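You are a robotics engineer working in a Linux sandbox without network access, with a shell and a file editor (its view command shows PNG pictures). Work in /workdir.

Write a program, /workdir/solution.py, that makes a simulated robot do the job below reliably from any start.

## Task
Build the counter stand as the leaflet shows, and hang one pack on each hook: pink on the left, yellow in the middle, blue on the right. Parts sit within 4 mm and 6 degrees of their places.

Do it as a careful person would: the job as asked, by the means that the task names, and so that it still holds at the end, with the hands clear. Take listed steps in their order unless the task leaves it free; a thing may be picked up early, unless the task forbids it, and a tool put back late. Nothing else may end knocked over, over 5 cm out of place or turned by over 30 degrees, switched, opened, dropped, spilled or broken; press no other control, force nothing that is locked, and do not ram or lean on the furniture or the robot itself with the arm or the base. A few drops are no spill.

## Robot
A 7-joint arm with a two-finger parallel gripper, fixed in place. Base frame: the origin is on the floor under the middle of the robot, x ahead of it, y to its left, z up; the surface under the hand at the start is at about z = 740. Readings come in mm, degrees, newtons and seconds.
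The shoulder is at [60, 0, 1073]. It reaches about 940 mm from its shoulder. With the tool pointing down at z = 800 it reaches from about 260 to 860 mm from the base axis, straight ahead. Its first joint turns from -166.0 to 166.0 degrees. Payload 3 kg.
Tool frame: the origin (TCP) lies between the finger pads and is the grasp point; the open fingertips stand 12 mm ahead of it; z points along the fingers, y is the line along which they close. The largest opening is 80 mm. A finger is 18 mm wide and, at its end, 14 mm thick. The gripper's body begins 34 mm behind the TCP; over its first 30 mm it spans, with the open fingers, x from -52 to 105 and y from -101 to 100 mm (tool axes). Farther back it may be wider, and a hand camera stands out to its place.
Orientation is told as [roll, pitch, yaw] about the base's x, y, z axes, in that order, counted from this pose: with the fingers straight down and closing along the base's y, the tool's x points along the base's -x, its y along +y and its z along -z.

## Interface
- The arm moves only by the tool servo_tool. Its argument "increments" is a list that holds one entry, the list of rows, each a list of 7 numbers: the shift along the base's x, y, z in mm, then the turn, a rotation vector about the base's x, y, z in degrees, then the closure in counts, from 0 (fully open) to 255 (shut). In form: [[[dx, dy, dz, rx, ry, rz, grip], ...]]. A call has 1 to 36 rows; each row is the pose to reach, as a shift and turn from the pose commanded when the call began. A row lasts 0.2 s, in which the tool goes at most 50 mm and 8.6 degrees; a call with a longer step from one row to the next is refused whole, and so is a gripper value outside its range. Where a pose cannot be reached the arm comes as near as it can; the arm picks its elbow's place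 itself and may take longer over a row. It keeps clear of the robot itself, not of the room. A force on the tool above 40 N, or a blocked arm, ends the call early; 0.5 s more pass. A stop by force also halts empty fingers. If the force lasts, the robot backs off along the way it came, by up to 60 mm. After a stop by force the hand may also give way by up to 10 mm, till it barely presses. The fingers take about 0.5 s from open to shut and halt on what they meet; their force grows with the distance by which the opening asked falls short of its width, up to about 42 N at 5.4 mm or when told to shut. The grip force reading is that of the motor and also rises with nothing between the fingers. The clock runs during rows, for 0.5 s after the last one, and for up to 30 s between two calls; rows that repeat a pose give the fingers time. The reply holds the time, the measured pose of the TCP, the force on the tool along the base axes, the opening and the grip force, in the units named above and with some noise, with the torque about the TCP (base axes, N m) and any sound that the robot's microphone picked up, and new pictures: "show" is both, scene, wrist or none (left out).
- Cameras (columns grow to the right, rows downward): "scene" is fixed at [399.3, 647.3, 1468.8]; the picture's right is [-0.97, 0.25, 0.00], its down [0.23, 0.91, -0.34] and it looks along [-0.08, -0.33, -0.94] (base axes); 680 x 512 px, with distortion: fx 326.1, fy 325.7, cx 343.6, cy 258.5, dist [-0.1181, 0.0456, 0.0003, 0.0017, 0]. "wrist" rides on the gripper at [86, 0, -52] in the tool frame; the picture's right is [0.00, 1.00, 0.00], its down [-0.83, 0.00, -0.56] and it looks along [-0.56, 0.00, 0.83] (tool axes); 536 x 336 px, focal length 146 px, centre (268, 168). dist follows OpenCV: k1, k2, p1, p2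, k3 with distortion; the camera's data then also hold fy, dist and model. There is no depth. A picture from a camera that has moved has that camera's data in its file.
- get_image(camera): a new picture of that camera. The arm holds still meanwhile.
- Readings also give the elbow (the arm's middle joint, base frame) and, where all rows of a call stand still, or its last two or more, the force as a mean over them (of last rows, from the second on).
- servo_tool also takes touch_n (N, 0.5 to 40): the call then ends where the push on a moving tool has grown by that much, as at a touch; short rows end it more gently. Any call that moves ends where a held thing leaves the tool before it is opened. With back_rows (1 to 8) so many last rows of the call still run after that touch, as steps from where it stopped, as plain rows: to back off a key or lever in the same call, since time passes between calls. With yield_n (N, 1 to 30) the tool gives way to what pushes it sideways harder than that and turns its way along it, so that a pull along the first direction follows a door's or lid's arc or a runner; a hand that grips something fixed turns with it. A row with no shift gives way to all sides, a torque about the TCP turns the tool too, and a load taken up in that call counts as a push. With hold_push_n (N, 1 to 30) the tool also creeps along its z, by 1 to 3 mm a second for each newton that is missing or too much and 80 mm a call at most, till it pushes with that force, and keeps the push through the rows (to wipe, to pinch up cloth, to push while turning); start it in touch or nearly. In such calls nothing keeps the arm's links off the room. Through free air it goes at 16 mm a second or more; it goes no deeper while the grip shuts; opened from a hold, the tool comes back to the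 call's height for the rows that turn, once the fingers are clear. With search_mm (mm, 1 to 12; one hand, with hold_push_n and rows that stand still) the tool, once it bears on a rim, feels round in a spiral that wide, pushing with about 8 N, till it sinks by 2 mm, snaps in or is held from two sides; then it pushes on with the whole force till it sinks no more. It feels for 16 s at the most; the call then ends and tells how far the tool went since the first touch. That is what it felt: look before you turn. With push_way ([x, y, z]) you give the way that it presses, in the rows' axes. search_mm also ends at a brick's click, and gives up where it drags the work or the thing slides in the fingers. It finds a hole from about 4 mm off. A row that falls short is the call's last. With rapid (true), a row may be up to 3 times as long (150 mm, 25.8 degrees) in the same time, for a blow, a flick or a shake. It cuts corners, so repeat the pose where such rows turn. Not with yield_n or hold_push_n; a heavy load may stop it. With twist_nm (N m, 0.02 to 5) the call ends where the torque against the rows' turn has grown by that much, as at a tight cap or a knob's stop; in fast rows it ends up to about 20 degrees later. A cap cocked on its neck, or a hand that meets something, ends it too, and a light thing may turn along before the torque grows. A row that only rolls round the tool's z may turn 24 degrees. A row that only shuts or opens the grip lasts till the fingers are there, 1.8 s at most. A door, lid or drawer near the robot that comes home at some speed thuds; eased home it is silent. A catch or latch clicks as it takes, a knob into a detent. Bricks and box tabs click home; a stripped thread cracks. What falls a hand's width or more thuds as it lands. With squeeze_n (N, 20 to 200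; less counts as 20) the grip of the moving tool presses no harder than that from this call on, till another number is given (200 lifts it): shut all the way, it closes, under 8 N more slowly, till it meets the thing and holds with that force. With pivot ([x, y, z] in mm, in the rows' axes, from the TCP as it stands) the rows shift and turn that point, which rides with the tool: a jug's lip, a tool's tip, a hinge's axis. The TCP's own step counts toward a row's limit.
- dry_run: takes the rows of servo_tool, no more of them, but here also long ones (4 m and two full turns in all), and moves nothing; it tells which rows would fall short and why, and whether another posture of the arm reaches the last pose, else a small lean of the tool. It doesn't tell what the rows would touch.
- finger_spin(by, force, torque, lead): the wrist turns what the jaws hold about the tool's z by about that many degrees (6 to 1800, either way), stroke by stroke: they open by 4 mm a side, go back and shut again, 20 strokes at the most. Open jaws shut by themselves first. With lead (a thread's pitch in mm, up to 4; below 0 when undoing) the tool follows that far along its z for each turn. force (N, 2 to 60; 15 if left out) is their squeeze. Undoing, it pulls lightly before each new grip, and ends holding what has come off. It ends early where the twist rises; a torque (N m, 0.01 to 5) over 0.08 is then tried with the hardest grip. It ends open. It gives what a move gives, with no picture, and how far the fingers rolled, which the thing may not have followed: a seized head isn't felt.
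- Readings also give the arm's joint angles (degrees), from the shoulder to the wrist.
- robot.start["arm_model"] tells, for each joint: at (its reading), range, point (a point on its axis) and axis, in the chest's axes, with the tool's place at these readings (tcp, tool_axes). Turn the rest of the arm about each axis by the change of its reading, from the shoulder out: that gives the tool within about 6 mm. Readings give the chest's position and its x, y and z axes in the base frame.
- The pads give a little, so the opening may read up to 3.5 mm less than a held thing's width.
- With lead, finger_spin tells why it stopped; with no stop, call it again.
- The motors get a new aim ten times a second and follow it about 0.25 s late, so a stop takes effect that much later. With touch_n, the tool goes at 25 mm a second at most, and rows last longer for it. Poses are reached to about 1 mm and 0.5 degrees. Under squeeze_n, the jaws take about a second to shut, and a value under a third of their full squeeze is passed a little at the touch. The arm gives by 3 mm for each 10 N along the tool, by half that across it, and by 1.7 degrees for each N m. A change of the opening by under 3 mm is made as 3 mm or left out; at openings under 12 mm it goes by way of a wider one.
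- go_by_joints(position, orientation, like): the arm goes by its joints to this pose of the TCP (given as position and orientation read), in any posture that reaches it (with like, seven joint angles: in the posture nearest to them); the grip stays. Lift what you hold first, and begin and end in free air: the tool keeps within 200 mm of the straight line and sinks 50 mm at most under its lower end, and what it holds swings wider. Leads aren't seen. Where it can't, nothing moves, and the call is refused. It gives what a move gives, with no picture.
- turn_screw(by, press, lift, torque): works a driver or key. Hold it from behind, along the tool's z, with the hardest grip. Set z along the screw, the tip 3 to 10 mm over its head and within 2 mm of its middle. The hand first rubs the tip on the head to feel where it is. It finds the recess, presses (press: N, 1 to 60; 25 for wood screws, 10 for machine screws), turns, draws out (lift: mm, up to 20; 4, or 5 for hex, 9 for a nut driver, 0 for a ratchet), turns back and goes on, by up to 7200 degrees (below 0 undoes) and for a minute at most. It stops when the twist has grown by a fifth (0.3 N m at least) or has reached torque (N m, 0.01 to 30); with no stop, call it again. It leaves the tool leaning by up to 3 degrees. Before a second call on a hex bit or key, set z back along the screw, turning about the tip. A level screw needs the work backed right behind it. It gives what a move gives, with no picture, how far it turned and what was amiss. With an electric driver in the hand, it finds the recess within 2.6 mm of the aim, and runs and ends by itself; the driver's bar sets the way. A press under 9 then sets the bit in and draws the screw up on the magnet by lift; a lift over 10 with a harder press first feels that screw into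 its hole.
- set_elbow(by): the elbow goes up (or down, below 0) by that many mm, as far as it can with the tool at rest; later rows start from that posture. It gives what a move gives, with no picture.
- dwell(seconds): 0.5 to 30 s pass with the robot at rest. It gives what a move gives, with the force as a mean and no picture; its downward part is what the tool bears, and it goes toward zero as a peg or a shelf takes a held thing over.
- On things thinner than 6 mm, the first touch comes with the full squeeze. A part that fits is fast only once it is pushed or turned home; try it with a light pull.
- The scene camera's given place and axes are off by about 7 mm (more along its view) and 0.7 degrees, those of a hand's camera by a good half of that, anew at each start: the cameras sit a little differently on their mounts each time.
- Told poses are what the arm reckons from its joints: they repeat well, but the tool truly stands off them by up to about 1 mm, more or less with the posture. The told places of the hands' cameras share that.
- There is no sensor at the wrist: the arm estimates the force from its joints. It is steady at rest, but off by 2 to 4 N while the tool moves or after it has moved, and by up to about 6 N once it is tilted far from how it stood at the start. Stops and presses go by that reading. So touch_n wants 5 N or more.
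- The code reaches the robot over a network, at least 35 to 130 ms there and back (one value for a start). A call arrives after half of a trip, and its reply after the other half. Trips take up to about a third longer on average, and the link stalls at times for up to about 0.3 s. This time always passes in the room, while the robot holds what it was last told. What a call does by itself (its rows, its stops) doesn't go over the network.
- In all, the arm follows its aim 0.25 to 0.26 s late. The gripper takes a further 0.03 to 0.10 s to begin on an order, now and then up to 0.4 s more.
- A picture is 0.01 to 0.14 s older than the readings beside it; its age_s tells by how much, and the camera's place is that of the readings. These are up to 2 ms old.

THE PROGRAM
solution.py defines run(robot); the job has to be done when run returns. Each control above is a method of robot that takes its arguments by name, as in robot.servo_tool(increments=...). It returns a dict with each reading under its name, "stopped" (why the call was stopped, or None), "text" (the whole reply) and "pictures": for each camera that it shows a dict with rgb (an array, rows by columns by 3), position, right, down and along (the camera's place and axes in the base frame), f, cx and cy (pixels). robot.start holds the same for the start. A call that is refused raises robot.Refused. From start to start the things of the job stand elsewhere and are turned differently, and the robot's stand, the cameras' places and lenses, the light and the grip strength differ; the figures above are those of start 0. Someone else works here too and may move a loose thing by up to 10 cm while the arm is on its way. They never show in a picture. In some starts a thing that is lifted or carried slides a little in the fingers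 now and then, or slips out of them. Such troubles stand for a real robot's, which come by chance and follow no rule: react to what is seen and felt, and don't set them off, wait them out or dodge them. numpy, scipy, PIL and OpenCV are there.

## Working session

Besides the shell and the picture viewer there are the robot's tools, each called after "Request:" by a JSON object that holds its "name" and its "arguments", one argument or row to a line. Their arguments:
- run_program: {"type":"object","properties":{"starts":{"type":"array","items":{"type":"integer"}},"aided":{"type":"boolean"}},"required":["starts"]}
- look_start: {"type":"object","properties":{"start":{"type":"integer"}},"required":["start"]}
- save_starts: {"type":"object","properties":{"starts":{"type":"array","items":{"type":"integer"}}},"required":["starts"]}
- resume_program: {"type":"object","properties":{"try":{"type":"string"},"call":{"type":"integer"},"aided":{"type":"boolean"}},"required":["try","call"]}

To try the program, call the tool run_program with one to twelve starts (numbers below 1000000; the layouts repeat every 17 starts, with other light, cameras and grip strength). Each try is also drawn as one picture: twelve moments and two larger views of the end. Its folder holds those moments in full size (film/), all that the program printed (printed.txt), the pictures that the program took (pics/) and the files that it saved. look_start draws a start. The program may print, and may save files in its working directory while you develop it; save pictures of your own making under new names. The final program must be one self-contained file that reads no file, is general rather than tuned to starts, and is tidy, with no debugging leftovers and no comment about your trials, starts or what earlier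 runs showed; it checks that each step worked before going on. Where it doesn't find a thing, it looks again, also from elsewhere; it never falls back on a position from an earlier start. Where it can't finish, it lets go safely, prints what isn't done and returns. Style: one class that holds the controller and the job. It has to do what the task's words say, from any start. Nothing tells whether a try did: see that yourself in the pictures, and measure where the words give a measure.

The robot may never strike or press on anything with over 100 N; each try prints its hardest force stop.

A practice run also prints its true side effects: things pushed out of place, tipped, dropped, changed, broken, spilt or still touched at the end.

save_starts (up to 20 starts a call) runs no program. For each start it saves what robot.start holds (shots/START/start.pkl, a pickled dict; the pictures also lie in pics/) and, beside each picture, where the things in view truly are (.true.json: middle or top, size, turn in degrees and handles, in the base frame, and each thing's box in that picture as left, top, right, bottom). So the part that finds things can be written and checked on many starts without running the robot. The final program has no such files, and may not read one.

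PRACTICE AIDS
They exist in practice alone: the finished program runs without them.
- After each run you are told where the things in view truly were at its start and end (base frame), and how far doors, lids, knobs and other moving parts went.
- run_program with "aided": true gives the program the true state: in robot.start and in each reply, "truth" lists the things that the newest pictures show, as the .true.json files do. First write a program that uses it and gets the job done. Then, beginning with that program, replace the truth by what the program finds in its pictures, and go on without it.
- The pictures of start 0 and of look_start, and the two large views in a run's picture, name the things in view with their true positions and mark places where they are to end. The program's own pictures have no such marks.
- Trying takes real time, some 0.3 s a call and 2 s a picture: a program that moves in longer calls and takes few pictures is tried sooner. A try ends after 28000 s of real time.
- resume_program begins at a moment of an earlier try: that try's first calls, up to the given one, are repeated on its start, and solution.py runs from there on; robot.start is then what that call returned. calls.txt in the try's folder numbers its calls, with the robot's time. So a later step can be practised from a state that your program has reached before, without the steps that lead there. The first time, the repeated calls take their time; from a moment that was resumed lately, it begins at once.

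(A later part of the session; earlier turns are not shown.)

```bash
cd /workdir; ls; ls src dev; wc -l src/*; cat src/a_geometry.py src/b_parts.py
```

```text
dev
pics
runs
shots
solution.py
src
start0
v
dev:
all.pkl
arm.py
b1.pkl
b2.pkl
b3.pkl
cs.py
ex1.py
ex2.py
ex3.py
ex_base.py
fake.py
fitlib.py
h1.py
lib.py
log.py
loose.pkl
m_base.py
m_parts.py
mk.py
o2
r1.py
r2.py
replay.py
src_v1
t1.py
t2.py
t3.py
t4.py
t5.py
t6.py
tv.py
ub.pkl

src:
a_geometry.py
b2_robot.py
b3_handling.py
b_parts.py
c_vision.py
d_motion.py
e_job.py
  181 src/a_geometry.py
   33 src/b2_robot.py
  121 src/b3_handling.py
  127 src/b_parts.py
  263 src/c_vision.py
  187 src/d_motion.py
  233 src/e_job.py
 1145 total
"""Builds the counter stand and hangs the packs on its hooks.

Lengths are in mm, angles in degrees, poses are 4 x 4 matrices.  All work is done in the stand's
frame: its origin lies on the table midway between the sockets, x points to the back, y to the
left and z up.  A part's own frame has these axes when the part is in its place.
"""
import itertools
from types import SimpleNamespace as Record

import cv2
import numpy as np
from numpy.linalg import inv, norm
from scipy.spatial.transform import Rotation


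def pose(x=0.0, y=0.0, z=0.0, rx=0.0, ry=0.0, rz=0.0):
    """A shift with turns about the fixed x, y and z axes, in that order."""
    result = np.eye(4)
    result[:3, :3] = Rotation.from_euler("xyz", [rx, ry, rz], degrees=True).as_matrix()
    result[:3, 3] = x, y, z
    return result


def shifts(points):
    """The poses that shift to these points without a turn."""
    result = np.tile(np.eye(4), points.shape[:-1] + (1, 1))
    result[..., :3, 3] = points
    return result


def from_twist(twists):
    """The poses of one or many rows of a shift and a rotation vector."""
    twists = np.array(twists, float)
    result = shifts(twists[..., :3])
    result[..., :3, :3] = Rotation.from_rotvec(twists[..., 3:], degrees=True).as_matrix()
    return result


def from_lines(starts, ends, sideways):
    """Poses midway between points, with x along the line and y as near to sideways as can be."""
    x = (ends - starts) / norm(ends - starts, axis=-1, keepdims=True)
    z = np.cross(x, sideways)
    z /= norm(z, axis=-1, keepdims=True)
    result = shifts((starts + ends) / 2)
    result[..., :3, :3] = np.stack([x, np.cross(z, x), z], -1)
    return result


def difference(start, end):
    """The shift and rotation vector, in the outer frame, that lead from one pose to another."""
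    turn = Rotation.from_matrix(end[..., :3, :3] @ start[..., :3, :3].swapaxes(-1, -2))
    return np.concatenate([end[..., :3, 3] - start[..., :3, 3], turn.as_rotvec(degrees=True)], -1)


def moved(start, step):
    """A pose after a shift and a turn about its own origin, both given in the outer frame."""
    result = from_twist(step)
    result[..., :3, :3] = result[..., :3, :3] @ start[:3, :3]
    result[..., :3, 3] += start[:3, 3]
    return result


def heading(poses):
    """How far poses are turned about the vertical."""
    return np.degrees(np.arctan2(poses[..., 1, 0] - poses[..., 0, 1], poses[..., 0, 0] + poses[..., 1, 1]))


def interpolate(corners, shift, turn, pause=False):
    """Poses along straight legs, in steps no longer than given; a pause repeats each sharp corner."""
    poses, way = [corners[0]], np.zeros(3)
    for start, end in zip(corners, corners[1:]):
        leg = difference(start, end)
        count = int(np.ceil(max(norm(leg[:3]) / shift, norm(leg[3:]) / turn) - 0.01))
        if pause and count and norm(way) > 10 and way @ leg[:3] < 0.8 * norm(way) * norm(leg[:3]):
            poses.append(start)
        if count:
            poses.extend(moved(start, np.outer(np.arange(1, count + 1) / count, leg)))
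            way = leg[:3] / count
    return np.array(poses)


def transform(poses, points):
    """Points in the outer frame of one pose or of each of many."""
    return points @ poses[..., :3, :3].swapaxes(-1, -2) + poses[..., None, :3, 3]


def lattice(xs, ys, zs):
    return np.stack(np.meshgrid(xs, ys, zs, indexing="ij"), -1).reshape(-1, 3).astype(float)


def ramp(value, low, high):
    return np.clip((value - low) / (high - low), 0, 1)


def cramp(gap):
    """What it costs to work with so little room."""
    return np.maximum(10 - gap, 0) ** 2 / 8


def prism(profile, axis, low, high):
    """The corners of a convex profile drawn out along one axis."""
    count = len(profile)
    corners = np.empty((2 * count, 3))
    corners[:, [a for a in range(3) if a != axis]] = np.tile(profile, (2, 1))
    corners[:, axis] = np.repeat([low, high], count)
    return corners


def box(x0, x1, y0, y1, z0, z1):
    return prism([(x0, y0), (x1, y0), (x1, y1), (x0, y1)], 2, z0, z1)


def wall(outer, inner, low, top, lead, axis, start, end):
    """One side of a slot, with a lead-in at its upper inner edge."""
    profile = [(outer, low), (outer, top), (inner + np.sign(outer - inner) * lead, top),
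               (inner, top - 1.6 * lead), (inner, low)]
    return prism(profile, axis, start, end)


def faces(corners):
    """Eight outward planes that bound a prism."""
    count = len(corners) // 2
    triples = [(0, 1, 2), (count, count + 1, count + 2)]
    triples += [(i % count, (i + 1) % count, count + i % count) for i in range(6)]
    a, b, c = corners[np.array(triples).T]
    normals = np.cross(b - a, c - a)
    normals *= (np.sign((normals * (a - corners.mean(0))).sum(1)) / norm(normals, axis=1))[:, None]
    return np.c_[normals, -(normals * a).sum(1)]


def shape(*solids):
    """A body made of (colour, prism) pairs, with what vision and planning need to know of it."""
    corners = [solid for _, solid in solids]
    planes = np.array([faces(solid) for solid in corners])
    points, ways = [], []
    for solid in corners:
        count = len(solid) // 2
        for i in range(count):
            j = (i + 1) % count
            for a, b in solid[[[i, j], [count + i, count + j], [i, count + i]]]:
                length = norm(b - a)
                pieces = int(min(length / 2, 6 + length / 8))
                points += [a + (b - a) * (k + 0.5) / pieces for k in range(pieces)]
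                ways += [(b - a) / length] * pieces
    points, ways = np.array(points), np.array(ways)
    across = np.cross(ways, [0.31, 0.57, 0.76])
    across /= norm(across, axis=1, keepdims=True)
    angles = (np.arange(24) * np.pi / 12 + 0.05)[:, None, None]
    ring = points + 0.15 * (np.cos(angles) * across + np.sin(angles) * np.cross(ways, across))
    buried = np.any([(ring @ p[:, :3].T + p[:, 3] < 0).all(-1) for p in planes], 0).sum(0)
    real = (buried != 12) & (buried < 23)
    low, high = (np.array([bound(solid, 0) for solid in corners]) for bound in (np.min, np.max))
    return Record(solids=solids, corners=np.vstack(corners), planes=planes, points=points[real],
                  ways=ways[real], centres=(low + high) / 2, halves=(high - low) / 2,
                  middle=(low.min(0) + high.max(0)) / 2, size=high.max(0) - low.min(0),
                  colours=sorted({colour for colour, _ in solids} - {"clear"}))


def point_gaps(offsets, halves):
    """How far points lie outside upright boxes, given from the boxes' centres."""
    return norm(np.maximum(np.abs(offsets) - halves, 0), axis=-1)


def box_gaps(offsets, axes, halves, upright_halves):
    """How far turned boxes are from upright ones at the least, by their separating axes."""
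    own = axes.swapaxes(1, 2)
    crossed = np.cross(own[:, :, None], np.eye(3)).reshape(-1, 9, 3)
    lengths = norm(crossed, axis=2, keepdims=True)
    crossed = np.where(lengths > 0.01, crossed / (lengths + 1e-9), own[:, :1])
    ways = np.concatenate([own, np.broadcast_to(np.eye(3), own.shape), crossed], 1)
    gaps = (np.abs(ways @ offsets[..., None]) - np.abs(ways @ axes) @ halves[..., None]
            - np.abs(ways) @ upright_halves[..., None])
    return gaps[..., 0].max(1)


def obstacle(place, *bounds):
    low, high = np.reshape(bounds, (3, 2)).T
    middle, size = (low + high) / 2, high - low
    return Record(pose=place, shape=Record(middle=middle, size=size, centres=middle[None], halves=size[None] / 2))


SIDES = (1, -1)

# The stand's measures.
POST_Y = 140.0
SOCKET_FLOOR = 14.3
CRADLE_FLOORS = (91.5, 213.5)
CRADLE_X = -12.3
SLOT_FLOOR = 264.3
POST_LENGTH = 284.5
CHANNEL_X = -99.0
CHANNEL_FLOOR = 16.0
NOTCHES = {"pink": 85.0, "yellow": 0.0, "blue": -85.0}
NOTCH_FLOOR = 15.6
HOOK_DROOP = -2.0
ARM_TOP = -14.2
PACK_X = -34.0
HOLE = (72.0, 84.3)
HEADER_TAB = 8.0


def base_shape():
    solids = [("white", box(-109.8, 39.3, -164.5, 164.5, 2.3, 12.6))]
    for s in SIDES:
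        solids.append(("dark", wall(CHANNEL_X + 5.8 * s, CHANNEL_X + 2 * s, 12.6, 24.2, 1, 1, -124.7, 124.7)))
        solids.append(("dark", box(CHANNEL_X - 2, CHANNEL_X + 2, 121.8 * s, 124.7 * s, 12.6, 24.2)))
        for y in (POST_Y, -POST_Y):
            solids.append(("white", wall(12.2 * s, 8.2 * s, 12.6, 47.2, 1.5, 1, y - 14.2, y + 14.2)))
            solids.append(("white", wall(y + 14.2 * s, y + 10.2 * s, 12.6, 47.2, 1.5, 0, -8.2, 8.2)))
    return shape(*solids)


def upright_shape():
    solids = [("white", box(-8, 8, -10, 10, 0, SLOT_FLOOR))]
    solids += [("white", wall(8 * s, 2 * s, SLOT_FLOOR, POST_LENGTH, 2.9, 1, -10, 10)) for s in SIDES]
    for z in CRADLE_FLOORS:
        solids.append(("dark", box(-20.5, -8, -10, 10, z - 7, z)))
        solids.append(("dark", wall(-20.5, -16.5, z, z + 16.5, 1.6, 1, -10, 10)))
    return shape(*solids)


def bar_shape():
    profile = [(-4, 0), (4, 0), (4, 13.4), (2.6, NOTCH_FLOOR), (-2.6, NOTCH_FLOOR), (-4, 13.4)]
    solids = [prism(profile, 1, -150.7, 150.7)]
    for s in SIDES:
        solids.append(box(-7.9, 7.9, 150.7 * s, 157 * s, 0, 20.6))
        solids.append(wall(150.7 * s, 94.5 * s, 1, 20.6, 1.9, 0, -4, 4))
        land = [(9.5, 1), (75.5, 1), (75.5, 17.6), (73.6, 20.6), (11.4, 20.6), (9.5, 17.6)]
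        solids.append(prism(np.array(land) * (s, 1), 0, -4, 4))
    return shape(*[("orange", solid) for solid in solids])


def hook_shape():
    tip = [(-54.1, ARM_TOP), (-54.1, ARM_TOP - 2.9), (-60.8, -12.4), (-60.8, -11.4)]
    solids = [box(-7.7, 7.4, -8.7, 8.7, 0, 18.8), box(-7.7, -4.1, -8.7, 8.7, -17.5, 0),
              box(4.1, 7.4, -8.7, 8.7, -10.7, 0), box(-54.1, -7.7, -4.1, 4.1, ARM_TOP - 2.9, ARM_TOP),
              prism(tip, 1, -4.1, 4.1)]
    return shape(*[("dark", solid) for solid in solids])


def pack_shape(colour):
    spans = [(-32, 32, 0, HOLE[0]), (-32, -10, *HOLE), (10, 32, *HOLE), (-32, 32, HOLE[1], 91)]
    return shape(*[(colour, box(-1.1, 1.1, *span)) for span in spans], ("clear", box(-7, 7, -25, 25, 13, 55)))


def header_shape():
    tab = [(-128, HEADER_TAB), (-128, 4), (-124, 0), (124, 0), (128, 4), (128, HEADER_TAB)]
    return shape(("purple", box(-1.5, 1.5, -154, 154, HEADER_TAB, 68)), ("purple", prism(tab, 0, -1.5, 1.5)))


def card_marks(colour, half_length, rows, top):
    along = np.linspace(4 - half_length, half_length - 4, 11)
    around = np.vstack([lattice(0, (half_length + 7, -half_length - 7), np.linspace(*rows, 3)),
                        lattice(0, along[::3], (-7, top + 7))])
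    return [(colour, lattice(0, along, rows), 1), (colour, around, -0.7)]


def pack_kind(colour):
    face = np.vstack([lattice(0, (-28, -16, 16, 28), (61, 74, 87)), lattice(0, (-29, 29), (20, 40))])
    around = np.vstack([lattice(0, (-39, 39), (40, 64, 86)), lattice(0, (-24, 0, 24), 98)])
    return Record(shape=pack_shape(colour), key=(0, 0, 63), cell=4, rest=pose(z=8), two_faced=True,
                  marks=[(colour, face, 1), (colour, around, -0.7)])


BASE_RIM = np.vstack([lattice((-124, 53), np.linspace(-150, 150, 5), 6), lattice((-95, -55, -15), (-178, 178), 6)])

# For each kind of thing: its shape; a key point that shows its first colour and the grid on which
# that point is sought; how it stands in its holder; whether it is the same after half a turn; and
# marks, groups of points that do (weight above 0) or do not (below 0) show a colour.
KINDS = {
    "base": Record(
        shape=base_shape(), key=(-35, 0, 12), cell=12, rest=pose(), two_faced=False,
        marks=[("bright", lattice((-80, -50, -22, 30), np.linspace(-155, 155, 6), 12), 1.6),
               ("bright", lattice(CHANNEL_X, np.linspace(-115, 115, 9), 22), -0.6),
               ("bright", BASE_RIM, -0.7), ("white", BASE_RIM, -0.3), ("dark", BASE_RIM, -1.2)]),
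    "leaflet": Record(
        shape=shape(("white", box(-1, 1, -215, 215, 0, 298))), key=(0, 0, 8), cell=8, rest=pose(ry=30),
        two_faced=False,
        marks=[("white", np.vstack([lattice(0, np.linspace(-205, 205, 9), 7), lattice(0, (-207, 207), (35, 70))]), 1),
               ("white", np.vstack([lattice(0, np.linspace(-205, 205, 9), -9), lattice(0, (-226, 226), (10, 40))]), -1)]),
    "upright": Record(
        shape=upright_shape(), key=(-16, 0, 96), cell=4, rest=pose(z=8), two_faced=False,
        marks=[("dark", lattice(-17, (-5, 5), (90, 102, 212, 224)), 0.6),
               ("white", lattice(0, (-5, 5), (55, 70, 140, 160, 180, 255, 275)), 0.4),
               ("dark", lattice(-17, (-19, 19), (96, 218)), -0.3),
               ("dark", lattice(-12, 0, (68, 126, 190, 248)), -0.3)]),
    "bar": Record(
        shape=bar_shape(), key=(0, 0, 8), cell=4, rest=pose(z=4), two_faced=True,
        marks=[("orange", lattice(0, np.linspace(-152, 152, 17), 9), 1),
               ("orange", lattice((-3, 3), (-165, 165), (6, 14)), -0.3),
               ("orange", np.vstack([lattice((-16, 16), (-120, -40, 40, 120), 9),
                                     lattice(0, (-120, 120), (-10, 30))]), -0.3)]),
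    "strip": Record(
        shape=shape(("yellow", box(-1.5, 1.5, -120, 120, 0, 35))), key=(0, 0, 29), cell=4, rest=pose(z=8),
        two_faced=True, marks=card_marks("yellow", 120, (5, 30), 35)),
    "header": Record(
        shape=header_shape(), key=(0, 0, 58), cell=5, rest=pose(z=8), two_faced=True,
        marks=card_marks("purple", 154, (14, 62), 68)),
    "hook": Record(
        shape=hook_shape(), key=(0, 0, 9), cell=3, rest=pose(z=40, ry=HOOK_DROOP), two_faced=False,
        marks=[("dark", np.vstack([lattice((-4, 4), (-5, 5), (4, 15)), lattice(-6, (-5, 5), -10)]), 0.5),
               ("dark", lattice(np.linspace(-18, -55, 6), 0, -15.5), 0.5),
               ("dark", np.vstack([lattice((-30, -50), (-11, 11), -15.5), [(-70, 0, -14), (-35, 0, 2), (-35, 0, -30)],
                                   [(0, 18, 12), (0, -18, 12), (17, 0, 12), (0, 0, 29)]]), -0.6)]),
    **{colour: pack_kind(colour) for colour in NOTCHES},
}
```

```bash
cd /workdir; cat src/b2_robot.py src/b3_handling.py
```

```text
# The tool with its fingers straight down and its camera towards -x.
DOWN = np.diag([-1.0, 1.0, -1.0, 1.0])

# The shut hand in the tool's frame: its body, its fingers and what stands out above them.
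FINGER = [box(-9, 9, 0, 15, -6, 12), box(-10, 10, 3, 21, -14, -6), box(-10.5, 10.5, 7, 26, -34, -14)]
HAND = np.array([box(-21, 21, -101, 101, -62, -34), *(solid * (1, s, 1) for s in SIDES for solid in FINGER),
                 box(-31, 31, -101, 101, -105, -55), box(-52, -28, -16, 16, -92, -45), box(72, 105, -15, 15, -80, -42),
                 box(28, 72, -15, 15, -100, -60), box(-25, 25, -100, 105, -145, -105)])
HAND_SIDES = np.array([0, 1, 1, 1, -1, -1, -1, 0, 0, 0, 0, 0])
HAND_HALVES = np.ptp(HAND, axis=1) / 2

# Balls that cover the arm: sideways, lengthways and radius on the forearm, from the wrist; and
# outwards, along the tool and radius on the wrist.
FOREARM = np.array([(55, 0, 55), (80, 0, 50), (90, -55, 40), (85, -95, 36), (70, -135, 38), (45, -180, 48),
                    (0, -220, 60), (0, -300, 60), (0, -380, 62)])
WRIST = np.array([(0, 0, 52), (44, 0, 50), (88, -35, 48), (88, 10, 48), (88, 55, 47), (88, 85, 45)])
TRUNK = block(-200, 110, -110, 110, -900, 100)
SCENE_CAMERA = block(-45, 45, -45, 45, -25, 300)

# The joints keep off a stretched elbow, a straight wrist and an elbow swung far out.
EASY_LOW = (-180, -180, -100, 36, -180, 0, -360)
EASY_HIGH = (180, 180, 100, 180, 180, 180, 360)
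EASE_PER_DEGREE = np.array([1, 1, 0.5, 0.7, 1, 0.8, 1])

ROOMY = 20.0
CLUTTER = 42.0


def hand_solids(openings):
    """The corners of the hand's boxes at one opening or at each of many."""
    return HAND + np.multiply.outer(openings, HAND_SIDES)[..., None, None] * (0, 0.5, 0)


# A grasp: the tool's pose in the part's frame, the part's width there, how much deeper the fingers
# feel for the surface under a thin part, and how little the grasp is liked.
GRASP = np.dtype([("pose", float, (4, 4)), ("width", float), ("sink", float), ("cost", float)])


def usual_grasps(width, headings, spots, pitches):
    """Grasps from above at spots given as (towards the camera, up); the first spot and pitch are the best."""
    return [(pose(rz=yaw) @ pose(x=-spot[0], z=spot[1], ry=pitch) @ DOWN, width, 0,
             abs(pitch - pitches[0]) / 12 + norm(np.subtract(spot, spots[0]) / (20, 5)))
            for yaw, spot, pitch in itertools.product(headings, spots, pitches)]


def other_grasps(body, core, offsets):
    """Grasps on a part's core from all sides, as far as the hand keeps clear of the rest of it."""
    grasps = []
    for turn, offset, pitch in itertools.product(QUARTER_TURNS, offsets, (0, -22, 22, -45, 45)):
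        length, width, depth = np.abs(np.ptp(core, axis=0) @ turn[:3, :3])
        thin = depth < 5
        if width > 70 or abs(offset) > max(length / 2 - 6, 0) or thin and pitch:
            continue
        reach = -1.5 if thin else min(depth - 1.5, 16)
        pad = reach - depth / 2 - 9 * (np.cos(np.radians(pitch)) + abs(np.sin(np.radians(pitch))))
        tool = shifts(core.mean(0)) @ turn @ pose(x=offset, z=pad, ry=pitch) @ pose(z=-3)
        centres = transform(tool, hand_solids(width + 6).mean(1))
        part, solid = np.indices((len(HAND), len(body.centres))).reshape(2, -1)
        gaps = box_gaps(centres[part] - body.centres[solid], np.tile(tool[:3, :3], (len(part), 1, 1)),
                        HAND_HALVES[part], body.halves[solid])
        if gaps.min() > 2:
            grasps.append((tool, width, 9 * thin, 6 + abs(pitch) / 15 + np.hypot(offset, pad) / 20))
    return grasps


def handling(name, spare, usual, entry, core, offsets, rolls=(0,), rests=(), perches=()):
    """How a kind of part is taken and put.

    The fingers open by a spare width to take it, and a roll tips the hand away from a neighbour.  The
    entry is the way into its place, as poses in the frame of that place.  To be taken anew, it is
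    set down on the table in one of its rests, or on top of an upright in one of its perches.
    """
    grasps = np.rec.array(usual + other_grasps(KINDS[name].shape, core, offsets), GRASP)
    return Record(spare=spare, usual=grasps[:len(usual)], grasps=grasps, entry=entry, rolls=rolls, rests=rests,
                  perches=perches)


def flat(height, middle):
    """The poses of a part that lies on either face, with its middle over the origin."""
    return [pose(z=height, ry=90 * s) @ pose(z=-middle) for s in SIDES]


ACROSS = (90, -90)
LEANS = (0, -12, 12, -24, 24, -6, 6, -16, 16, -19, 20, 30, 36)
ROLLS = (0, -6, 6, -11, 11, -17, 17)
OFFSETS = (0, -25, 25, -45, 45, -60, 60, -110, 110)
HOOK_ON_BACK = pose(z=7.4, ry=90) @ pose(z=-3)
HANDLING = {
    "upright": handling(
        "upright", 24, usual_grasps(20, (0,), [(0, 264)], (-25, -15, -35, 0)), [pose(z=58), pose(z=-4.5)],
        box(-8, 8, -10, 10, 0, POST_LENGTH), OFFSETS, rests=[pose()]),
    "strip": handling(
        "strip", 11, usual_grasps(3, ACROSS, [(30, 31), (30, 35), (30, 39)], LEANS[:3]), [pose(z=40), pose(z=-3)],
        box(-1.5, 1.5, -120, 120, 0, 35), OFFSETS, ROLLS, [pose()], flat(1.5, 17.5)),
    "bar": handling(
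        "bar", 16, usual_grasps(8, ACROSS, [(0, 14), *itertools.product((22, -22, 55, -55), (17, 23.5))], LEANS[:5]),
        [pose(-25, 3, 30), pose(-4, 3, 24, rz=-1.5), pose(-4, -1.5, 24, rz=-1.5), pose(0.3, -1.5, 24), pose(0.3, 0, 20),
         pose(z=-3)], box(-4, 4, -150, 150, 0, 20.6), OFFSETS[1:], ROLLS, [pose()], flat(4, 9)),
    "hook": handling(
        "hook", 16, usual_grasps(15.1, ACROSS, [(0, 14)], LEANS),
        [pose(-2, 0, 42), pose(-2, 0, 13), pose(0.3, 0, 13), pose(z=-3)],
        box(-7.7, 7.4, -8.7, 8.7, 0, 18.8), (0,), rests=[pose(z=17.5), HOOK_ON_BACK], perches=[HOOK_ON_BACK]),
    "header": handling(
        "header", 17, usual_grasps(3, ACROSS, [(0, 56), (30, 56)], LEANS[:5]), [pose(z=50), pose(z=-3)],
        box(-1.5, 1.5, -124, 124, 0, 68), OFFSETS, rests=[pose()], perches=flat(1.5, 35)),
    **dict.fromkeys(NOTCHES, handling(
        "pink", 16, usual_grasps(2.2, ACROSS, [(-21, 92.5)], LEANS[:7]),
        [pose(x=-42, z=32), pose(x=-40, z=5.3), pose(z=5.3), pose(z=0.7)],
        box(-1.1, 1.1, -32, 32, 0, 91), OFFSETS, perches=flat(7, 37))),
}
SET_DOWN = [pose(z=40), pose(z=7), pose(z=-5)]
BACK = pose(z=-52)
LIFT = pose(z=52)

COUNTS = {"leaflet": 1, "header": 1, "strip": 1, "bar": 2, "upright": 2, "pink": 2, "yellow": 2, "blue": 2, "hook": 6}
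SPREADS = {"base": (8, 8, 0, 0, 0, 3), "leaflet": (8, 8, 4, 0, 0, 3), "bar": (4, 8, 5, 1.5, 0, 3),
           "strip": (4, 8, 4, 0.5, 3, 3), "header": (4, 8, 4, 0.5, 2, 3)}
TABLE = np.array([(-300, 330), (-560, 640)])
MAP_CELL = 10

# Poses from which the hand's camera looks, as (x, y, z, pitch, yaw).
OVERVIEW = [(-170, -330, 345, 0, 0), (-150, -110, 345, 0, -40), (-130, 130, 345, 0, 40), (-150, 390, 345, 0, 0)]
BASE_VIEWS = [(-60, 40, 120, 0, 80), (-10, 0, 150, -20, 30), (-90, 0, 130, 22, 0), (-60, -20, 120, 0, -80)]
STOCK_VIEWS = [(-190, -230, 220, -10, -25), (-190, -410, 220, -10, 15)]
POST_VIEWS = [(-90, 70, 280, -8, 0), (-90, -70, 280, -8, 0)]
FRONT_VIEWS = [(-170, 60, 230, -25, 0), (-170, -60, 300, -25, 0)]
HOME = pose(-150, 0, 400) @ DOWN


class StandBuilder:
    """Finds the parts with the cameras, and puts them together in the leaflet's order.

    A step that goes wrong raises RuntimeError, and is tried again from what the cameras then show.
    """

    def __init__(self, robot):
        self.robot, self.reply = robot, robot.start
        model, chest = self.reply["arm_model"], np.array(self.reply["chest position"])
        tool = pose(*(chest + model["tcp"]))
        tool[:3, :3] = Rotation.from_matrix(np.transpose(model["tool_axes"])).as_matrix()
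        low, high = np.transpose(model["range"])
        self.arm = Record(zero=np.array(model["at"]), points=chest + model["point"], tool=tool,
                          axes=model["axis"] / norm(model["axis"], axis=1, keepdims=True),
                          low=np.maximum(low, EASY_LOW), high=np.minimum(high, EASY_HIGH))
        self.scene_camera = self.reply["pictures"]["scene"]["position"]
        self.frame = pose(z=740)
        self.mount, self.eye = None, np.eye(4)
        self.white, self.table_tint, self.hand_rim = np.ones(3, np.float32), (0.0, 0.0), 31
        self.bare = np.zeros(np.ptp(TABLE, axis=1) // MAP_CELL, np.uint8)
        self.random = np.random.default_rng(0)
        self.things, self.snags, self.places = [], [], self._places()
        self.opening, self.held, self.held_width, self.grip = 80.0, None, 0.0, np.eye(4)
```

```bash
cd /workdir; cat src/c_vision.py
```

```text
    # ------------------------------------------------------------------ pictures

    def _view(self, reply, camera="wrist"):
        """A picture with its camera's told pose in the robot's frame."""
        picture = reply["pictures"][camera]
        told = np.eye(4)
        axes = np.column_stack([picture[name] for name in ("right", "down", "along")])
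        told[:3, :3] = Rotation.from_matrix(axes).as_matrix()
        told[:3, 3] = picture["position"]
        tool = self._tool_in_robot(self.reply)
        if camera == "wrist":
            self.mount = inv(tool) @ told if self.mount is None else self.mount
            told = tool @ self.mount
        view = Record(rgb=np.asarray(picture["rgb"]), told=told, on_hand=camera == "wrist", colours=None,
                      focal=np.array([picture["f"], picture.get("fy", picture["f"])]),
                      centre=np.array([picture["cx"], picture["cy"]]) - 0.5, dist=picture.get("dist"),
                      tool=tool, opening=self.reply["opening"])
        self._aim(view)
        return view

    def _aim(self, view):
        """Sets a view's pose in the stand's frame and blanks what the hand covers in it."""
        view.pose = inv(self.frame) @ view.told @ (self.eye if view.on_hand else np.eye(4))
        view.blank = np.zeros(view.rgb.shape[:2], np.uint8)
        if view.on_hand:
            tool = inv(self.frame) @ view.tool
            for corners in hand_solids(view.opening)[:7]:
                self._paint(view.blank, view, transform(tool, corners))
            view.blank = cv2.dilate(view.blank, np.ones((self.hand_rim, self.hand_rim), np.uint8))

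    @staticmethod
    def _project(view, points):
        """The pixels of points, and whether they fall into the picture."""
        local = (points - view.pose[:3, 3]) @ view.pose[:3, :3]
        flat = local[..., :2] / np.maximum(local[..., 2:], 1)
        seen = local[..., 2] > 12
        if view.dist is not None:
            k1, k2, p1, p2, k3 = view.dist
            x, y = flat[..., 0], flat[..., 1]
            r2 = x * x + y * y
            gain = 1 + r2 * (k1 + r2 * (k2 + r2 * k3))
            flat = np.stack([x * gain + 2 * p1 * x * y + p2 * (r2 + 2 * x * x),
                             y * gain + 2 * p2 * x * y + p1 * (r2 + 2 * y * y)], -1)
            seen &= r2 < 3
        pixels = flat * view.focal + view.centre
        height, width = view.rgb.shape[:2]
        u, v = pixels[..., 0], pixels[..., 1]
        return pixels, seen & (u > 2) & (u < width - 3) & (v > 2) & (v < height - 3)

    def _paint(self, mask, view, corners, value=1):
        if ((corners - view.pose[:3, 3]) @ view.pose[:3, 2]).min() > 5:
            pixels = np.clip(self._project(view, corners)[0], -5000, 5000)
            cv2.fillConvexPoly(mask, cv2.convexHull(np.round(pixels).astype(np.int32)), value)

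    def _colours(self, view):
        """How much each pixel looks like each of the parts' colours."""
        if view.colours is None:
            smooth = cv2.GaussianBlur(view.rgb.astype(np.float32), (0, 0), 0.6)
            level = (smooth + 4) / (self.white if view.on_hand else np.ones(3, np.float32))
            red, blue = np.log(level[..., 0] / level[..., 1]), np.log(level[..., 2] / level[..., 1])
            light = level.max(2) / np.percentile(level.max(2)[view.blank == 0], 80)
            tint = np.hypot(red, 0.7 * blue)
            view.colours = {
                "bright": ramp(level.min(2), 0, np.percentile(level.min(2), 99)) * ramp(tint, 0.6, 0.15),
                "white": ramp(tint, 0.26, 0.15) * ramp(light, 0.5, 0.8),
                "dark": ramp(tint, 0.3, 0.18) * ramp(light, 0.68, 0.45),
                "orange": ramp(red, 0.34, 0.5) * ramp(blue, -0.05, -0.2),
                "purple": ramp(red, 0.05, 0.18) * ramp(blue - red, 0, 0.15),
                "yellow": ramp(-blue - 1.5 * np.maximum(red, 0), 0.2, 0.5),
                "pink": ramp(red, 0.08, 0.22) * ramp(blue, -0.12, 0) * ramp(red - blue, 0, 0.1),
                "blue": ramp(blue, 0.11, 0.2) * ramp(red, -0.08, -0.18) * ramp(light, 0.3, 0.45),
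            }
        return view.colours

    def _layers(self, kind, views, others=()):
        """The colour maps that a kind's marks read, less what the hand and known things account for."""
        layers = []
        for view in views:
            layers.append({})
            for colour in {mark[0] for mark in kind.marks} | set(kind.shape.colours):
                known = np.zeros_like(view.blank)
                for thing in others:
                    for shade, corners in thing.shape.solids:
                        if shade == colour:
                            self._paint(known, view, transform(thing.pose, corners))
                blank = view.blank | cv2.dilate(known, np.ones((3, 3), np.uint8))
                layers[-1][colour] = np.where(blank, -1, self._colours(view)[colour])
        return layers

    def _share(self, colour, points, views, layers):
        """The mean of a colour over groups of points and the views that show them, near ones first."""
        total, count = 0, 0.08 * points.shape[-2]
        for view, layer in zip(views, layers):
            pixels, seen = self._project(view, points)
            pixels = np.where(seen[..., None], pixels + 0.5, 0).astype(int)
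            values = layer[colour][pixels[..., 1], pixels[..., 0]]
            nearness = (2.5 * view.focal[0] / norm(points[..., :1, :] - view.pose[:3, 3], axis=-1)) ** 2 * seen
            total = total + (nearness * np.maximum(values, 0)).sum(-1)
            count = count + (nearness * np.where(values < 0, 0.4, 1)).sum(-1)
        return total / count

    def _support(self, kind, poses, views, layers):
        """How well the colours bear out a thing at each of these poses, up to about 1."""
        batches = np.array_split(poses, 1 + len(poses) // 5000)
        return np.concatenate([sum(weight * self._share(colour, transform(batch, points), views, layers)
                                   for colour, points, weight in kind.marks) for batch in batches])

    def _climb(self, kind, start, pivot, spread, views, layers):
        """Improves a pose by its colours, with random steps in the frame of a pivot."""
        mean, spread = np.zeros(6), np.array(spread, float)
        scale = spread + 1e-6
        for _ in range(7):
            steps = mean + spread * self.random.standard_normal((200, 6))
            scores = self._support(kind, pivot @ from_twist(steps) @ inv(pivot) @ start, views, layers)
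            best = steps[np.argsort(0.002 * ((steps / scale) ** 2).sum(1) - scores)[:25]]
            mean, spread = best.mean(0), 0.7 * best.std(0) + 0.3 * spread
        found = pivot @ from_twist(mean) @ inv(pivot) @ start
        return self._support(kind, found[None], views, layers)[0], found

    def _contrast(self, thing, views, layers):
        """How much more of its colours lie inside a thing's outline than around it, up to 1."""
        colours = thing.shape.colours
        sums = np.zeros((len(colours), 2, 2))
        for view, layer in zip(views, layers):
            labels = np.zeros_like(view.blank)
            for shade, corners in thing.shape.solids:
                self._paint(labels, view, transform(thing.pose, corners), (*colours, "clear").index(shade) + 1)
            for k, colour in enumerate(colours):
                inside = (labels == k + 1).astype(np.uint8)
                wide, close = (cv2.dilate(inside, np.ones((size, size), np.uint8)) for size in (9, 3))
                for side, region in enumerate((inside > 0, (wide > close) & (labels <= len(colours)))):
                    values = layer[colour][region]
                    sums[k, side] += values[values > 0].sum(), (values >= 0).sum() + 0.3 * (values < 0).sum()
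        means = sums[..., 0] / (sums[..., 1] + 10)
        return float(np.mean(means[:, 0] - means[:, 1]))

    def _search(self, name, views, area, rests, spread, others, count=1):
        """The best supported things of a kind that rest in one of the given ways within an area."""
        kind = KINDS[name]
        layers = self._layers(kind, views, others)
        seeds = []
        for rest in rests:
            key = transform(rest, np.array([kind.key], float))[0]
            xs, ys = (np.arange(low, high, kind.cell) for low, high in area)
            spots = np.stack([*np.meshgrid(xs, ys), np.full((len(ys), len(xs)), key[2])], -1).reshape(-1, 3)
            shares = self._share(kind.marks[0][0], spots[:, None], views, layers)
            order = np.argsort(-shares)[:4000 // len(views)]
            spots = spots[order[shares[order] > 0.2]]
            turns = np.array([pose(rz=yaw) @ pose(*-key) @ rest for yaw in range(0, 360, 6)])
            poses = np.repeat(turns[None], len(spots), 0)
            poses[..., :3, 3] += spots[:, None]
            seeds.append(poses.reshape(-1, 4, 4))
        seeds = np.concatenate(seeds)
        if not len(seeds):
            return []
        scores = self._support(kind, seeds, views, layers)
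        centres = transform(seeds, kind.shape.middle[None])[:, 0]
        guesses = []
        while len(guesses) < 3 * count + len(rests) + 1 and scores.max() > 0.15:
            best = scores.argmax()
            pivot = pose(*centres[best])
            thing = Record(name=name, kind=kind, shape=kind.shape, views=list(views))
            support, thing.pose = self._climb(kind, seeds[best], pivot, spread, views, layers)
            match = self._fit(thing, views, pivot, np.array(spread) + 0.3, others=others)
            thing.score = (support + match + 2 * self._contrast(thing, views, layers)) / 4
            guesses.append(thing)
            likeness = (seeds[:, :3, :3] * seeds[best, :3, :3]).sum(1)
            if kind.two_faced:
                likeness[:, :2] = np.abs(likeness[:, :2])
            scores[(likeness.sum(1) > 2.7) & (norm(centres - centres[best], axis=1) < 5 * kind.cell)] = -1
        found = []
        for thing in sorted(guesses, key=lambda guess: -guess.score):
            if all(self._overlap(thing, other) < 0.25 for other in found):
                found.append(thing)
        return found[:count]

    @staticmethod
    def _overlap(thing, other):
        """The share of a thing's edges that lie in or close by another thing."""
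        points = transform(inv(other.pose) @ thing.pose, thing.shape.points)
        outside = np.abs(points[:, None] - other.shape.centres) - other.shape.halves
        return np.mean(outside.max(2).min(1) < 6)

    # ------------------------------------------------------------------ edges

    def _outline(self, thing, view, others):
        """Those of a thing's edge points that a view shows, and the edges' normals in the picture."""
        points = transform(thing.pose, thing.shape.points)
        pixels, seen = self._project(view, points)
        ahead = self._project(view, points + 0.5 * thing.shape.ways @ thing.pose[:3, :3].T)[0] - pixels
        index = np.flatnonzero(seen & (norm(ahead, axis=1) > 0.08))
        index = index[view.blank[pixels[index, 1].astype(int), pixels[index, 0].astype(int)] == 0]
        for body in (thing, *others):
            planes = body.shape.planes @ inv(body.pose)
            near = planes[..., :3] @ points[index].T + planes[..., 3:] + 0.05
            far = planes[..., :3] @ view.pose[:3, 3:] + planes[..., 3:]
            with np.errstate(divide="ignore", invalid="ignore"):
                crossing = near / (near - far)
            enter = np.where(far < near, crossing, 0).max(1)
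            leave = np.where(far >= near, crossing, 1).min(1)
            index = index[~(np.minimum(leave, 1) > np.maximum(enter, 0)).any(0)]
        normals = ahead[index, ::-1] * (-1, 1) / norm(ahead[index], axis=1, keepdims=True)
        return index, pixels[index], normals

    @staticmethod
    def _edges(view, pixels, normals, reach):
        """How far along each normal the nearest clear edge lies, and how strong it is."""
        offsets = np.arange(-reach - 1.5, reach + 1.51, 0.5)
        image, profile = view.rgb.astype(np.float32), 0
        for side in (-1, 0, 1):
            line = pixels[:, None] + offsets[:, None] * normals[:, None] + side * normals[:, None, ::-1] * (-1, 1)
            profile = profile + cv2.remap(image, line.astype(np.float32), None, cv2.INTER_CUBIC,
                                          borderMode=cv2.BORDER_REPLICATE) / 3
        slope = norm(profile[:, 2:] - profile[:, :-2], axis=2)
        before, at, after, offsets = slope[:, :-2], slope[:, 1:-1], slope[:, 2:], offsets[2:-2]
        merit = ((at >= before) & (at > after) & (at > 4)) * np.sqrt(at) * np.exp(-(offsets / reach) ** 2)
        peak = np.arange(len(merit)), merit.argmax(1)
        before, at, after = before[peak], at[peak], after[peak]
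        fine = np.clip(0.5 * (before - after) / (before - 2 * at + after - 1e-9), -1, 1)
        return offsets[peak[1]] + 0.5 * fine, at * (merit[peak] > 0)

    def _fit(self, thing, views, pivot, spread, reaches=(3, 2, 1.5, 1.5), others=None, calibrate=False):
        """Moves a thing's pose onto the edges in the views, and tells the share of edges that match.

        The spread says how far the thing may be off in the pivot's frame.  To calibrate is to
        correct the place of the hand's camera along with it.
        """
        others = [body for body in (self.things if others is None else others) if body is not thing]
        start, eye, state, match = inv(pivot) @ thing.pose, self.eye, np.zeros(12), 0
        stiffness = np.r_[spread, [8, 8, 8, 1, 1, 1] if calibrate else np.full(6, 1e-3)] ** -2.0
        for reach in reaches:
            rows, misses, weights = [], [], []
            for view in views:
                index, pixels, normals = self._outline(thing, view, others)
                if not len(index):
                    continue
                offsets, strengths = self._edges(view, pixels, normals, reach)
                points = transform(thing.pose, thing.shape.points[index])
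                local = transform(inv(view.pose), points)
                pull = normals * view.focal / local[:, 2:]
                pull = np.c_[pull, -(pull * local[:, :2]).sum(1) / local[:, 2]]
                push = pull @ view.pose[:3, :3].T @ pivot[:3, :3]
                lever = transform(inv(pivot), points) - state[:3]
                rows.append(np.c_[push, np.radians(np.cross(lever, push)), -pull, -np.radians(np.cross(local, pull))])
                misses.append(offsets)
                weights.append(np.minimum(strengths / 25, 1))
            if not rows:
                return 0
            rows, misses, weights = map(np.concatenate, (rows, misses, weights))
            step = np.zeros(12)
            for _ in range(8):
                trust = weights / (1 + (4 * (misses - rows @ step) / reach) ** 2)
                step = np.linalg.solve(rows.T @ (rows * trust[:, None]) + np.diag(stiffness),
                                       rows.T @ (trust * misses) - stiffness * state)
            state += step
            match = np.mean((np.abs(misses - rows @ step) < 0.8) & (weights > 0))
            thing.pose = pivot @ from_twist(state[:6]) @ start
            if calibrate:
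                self.eye = eye @ from_twist(state[6:])
                for view in views:
                    self._aim(view)
        return match
```

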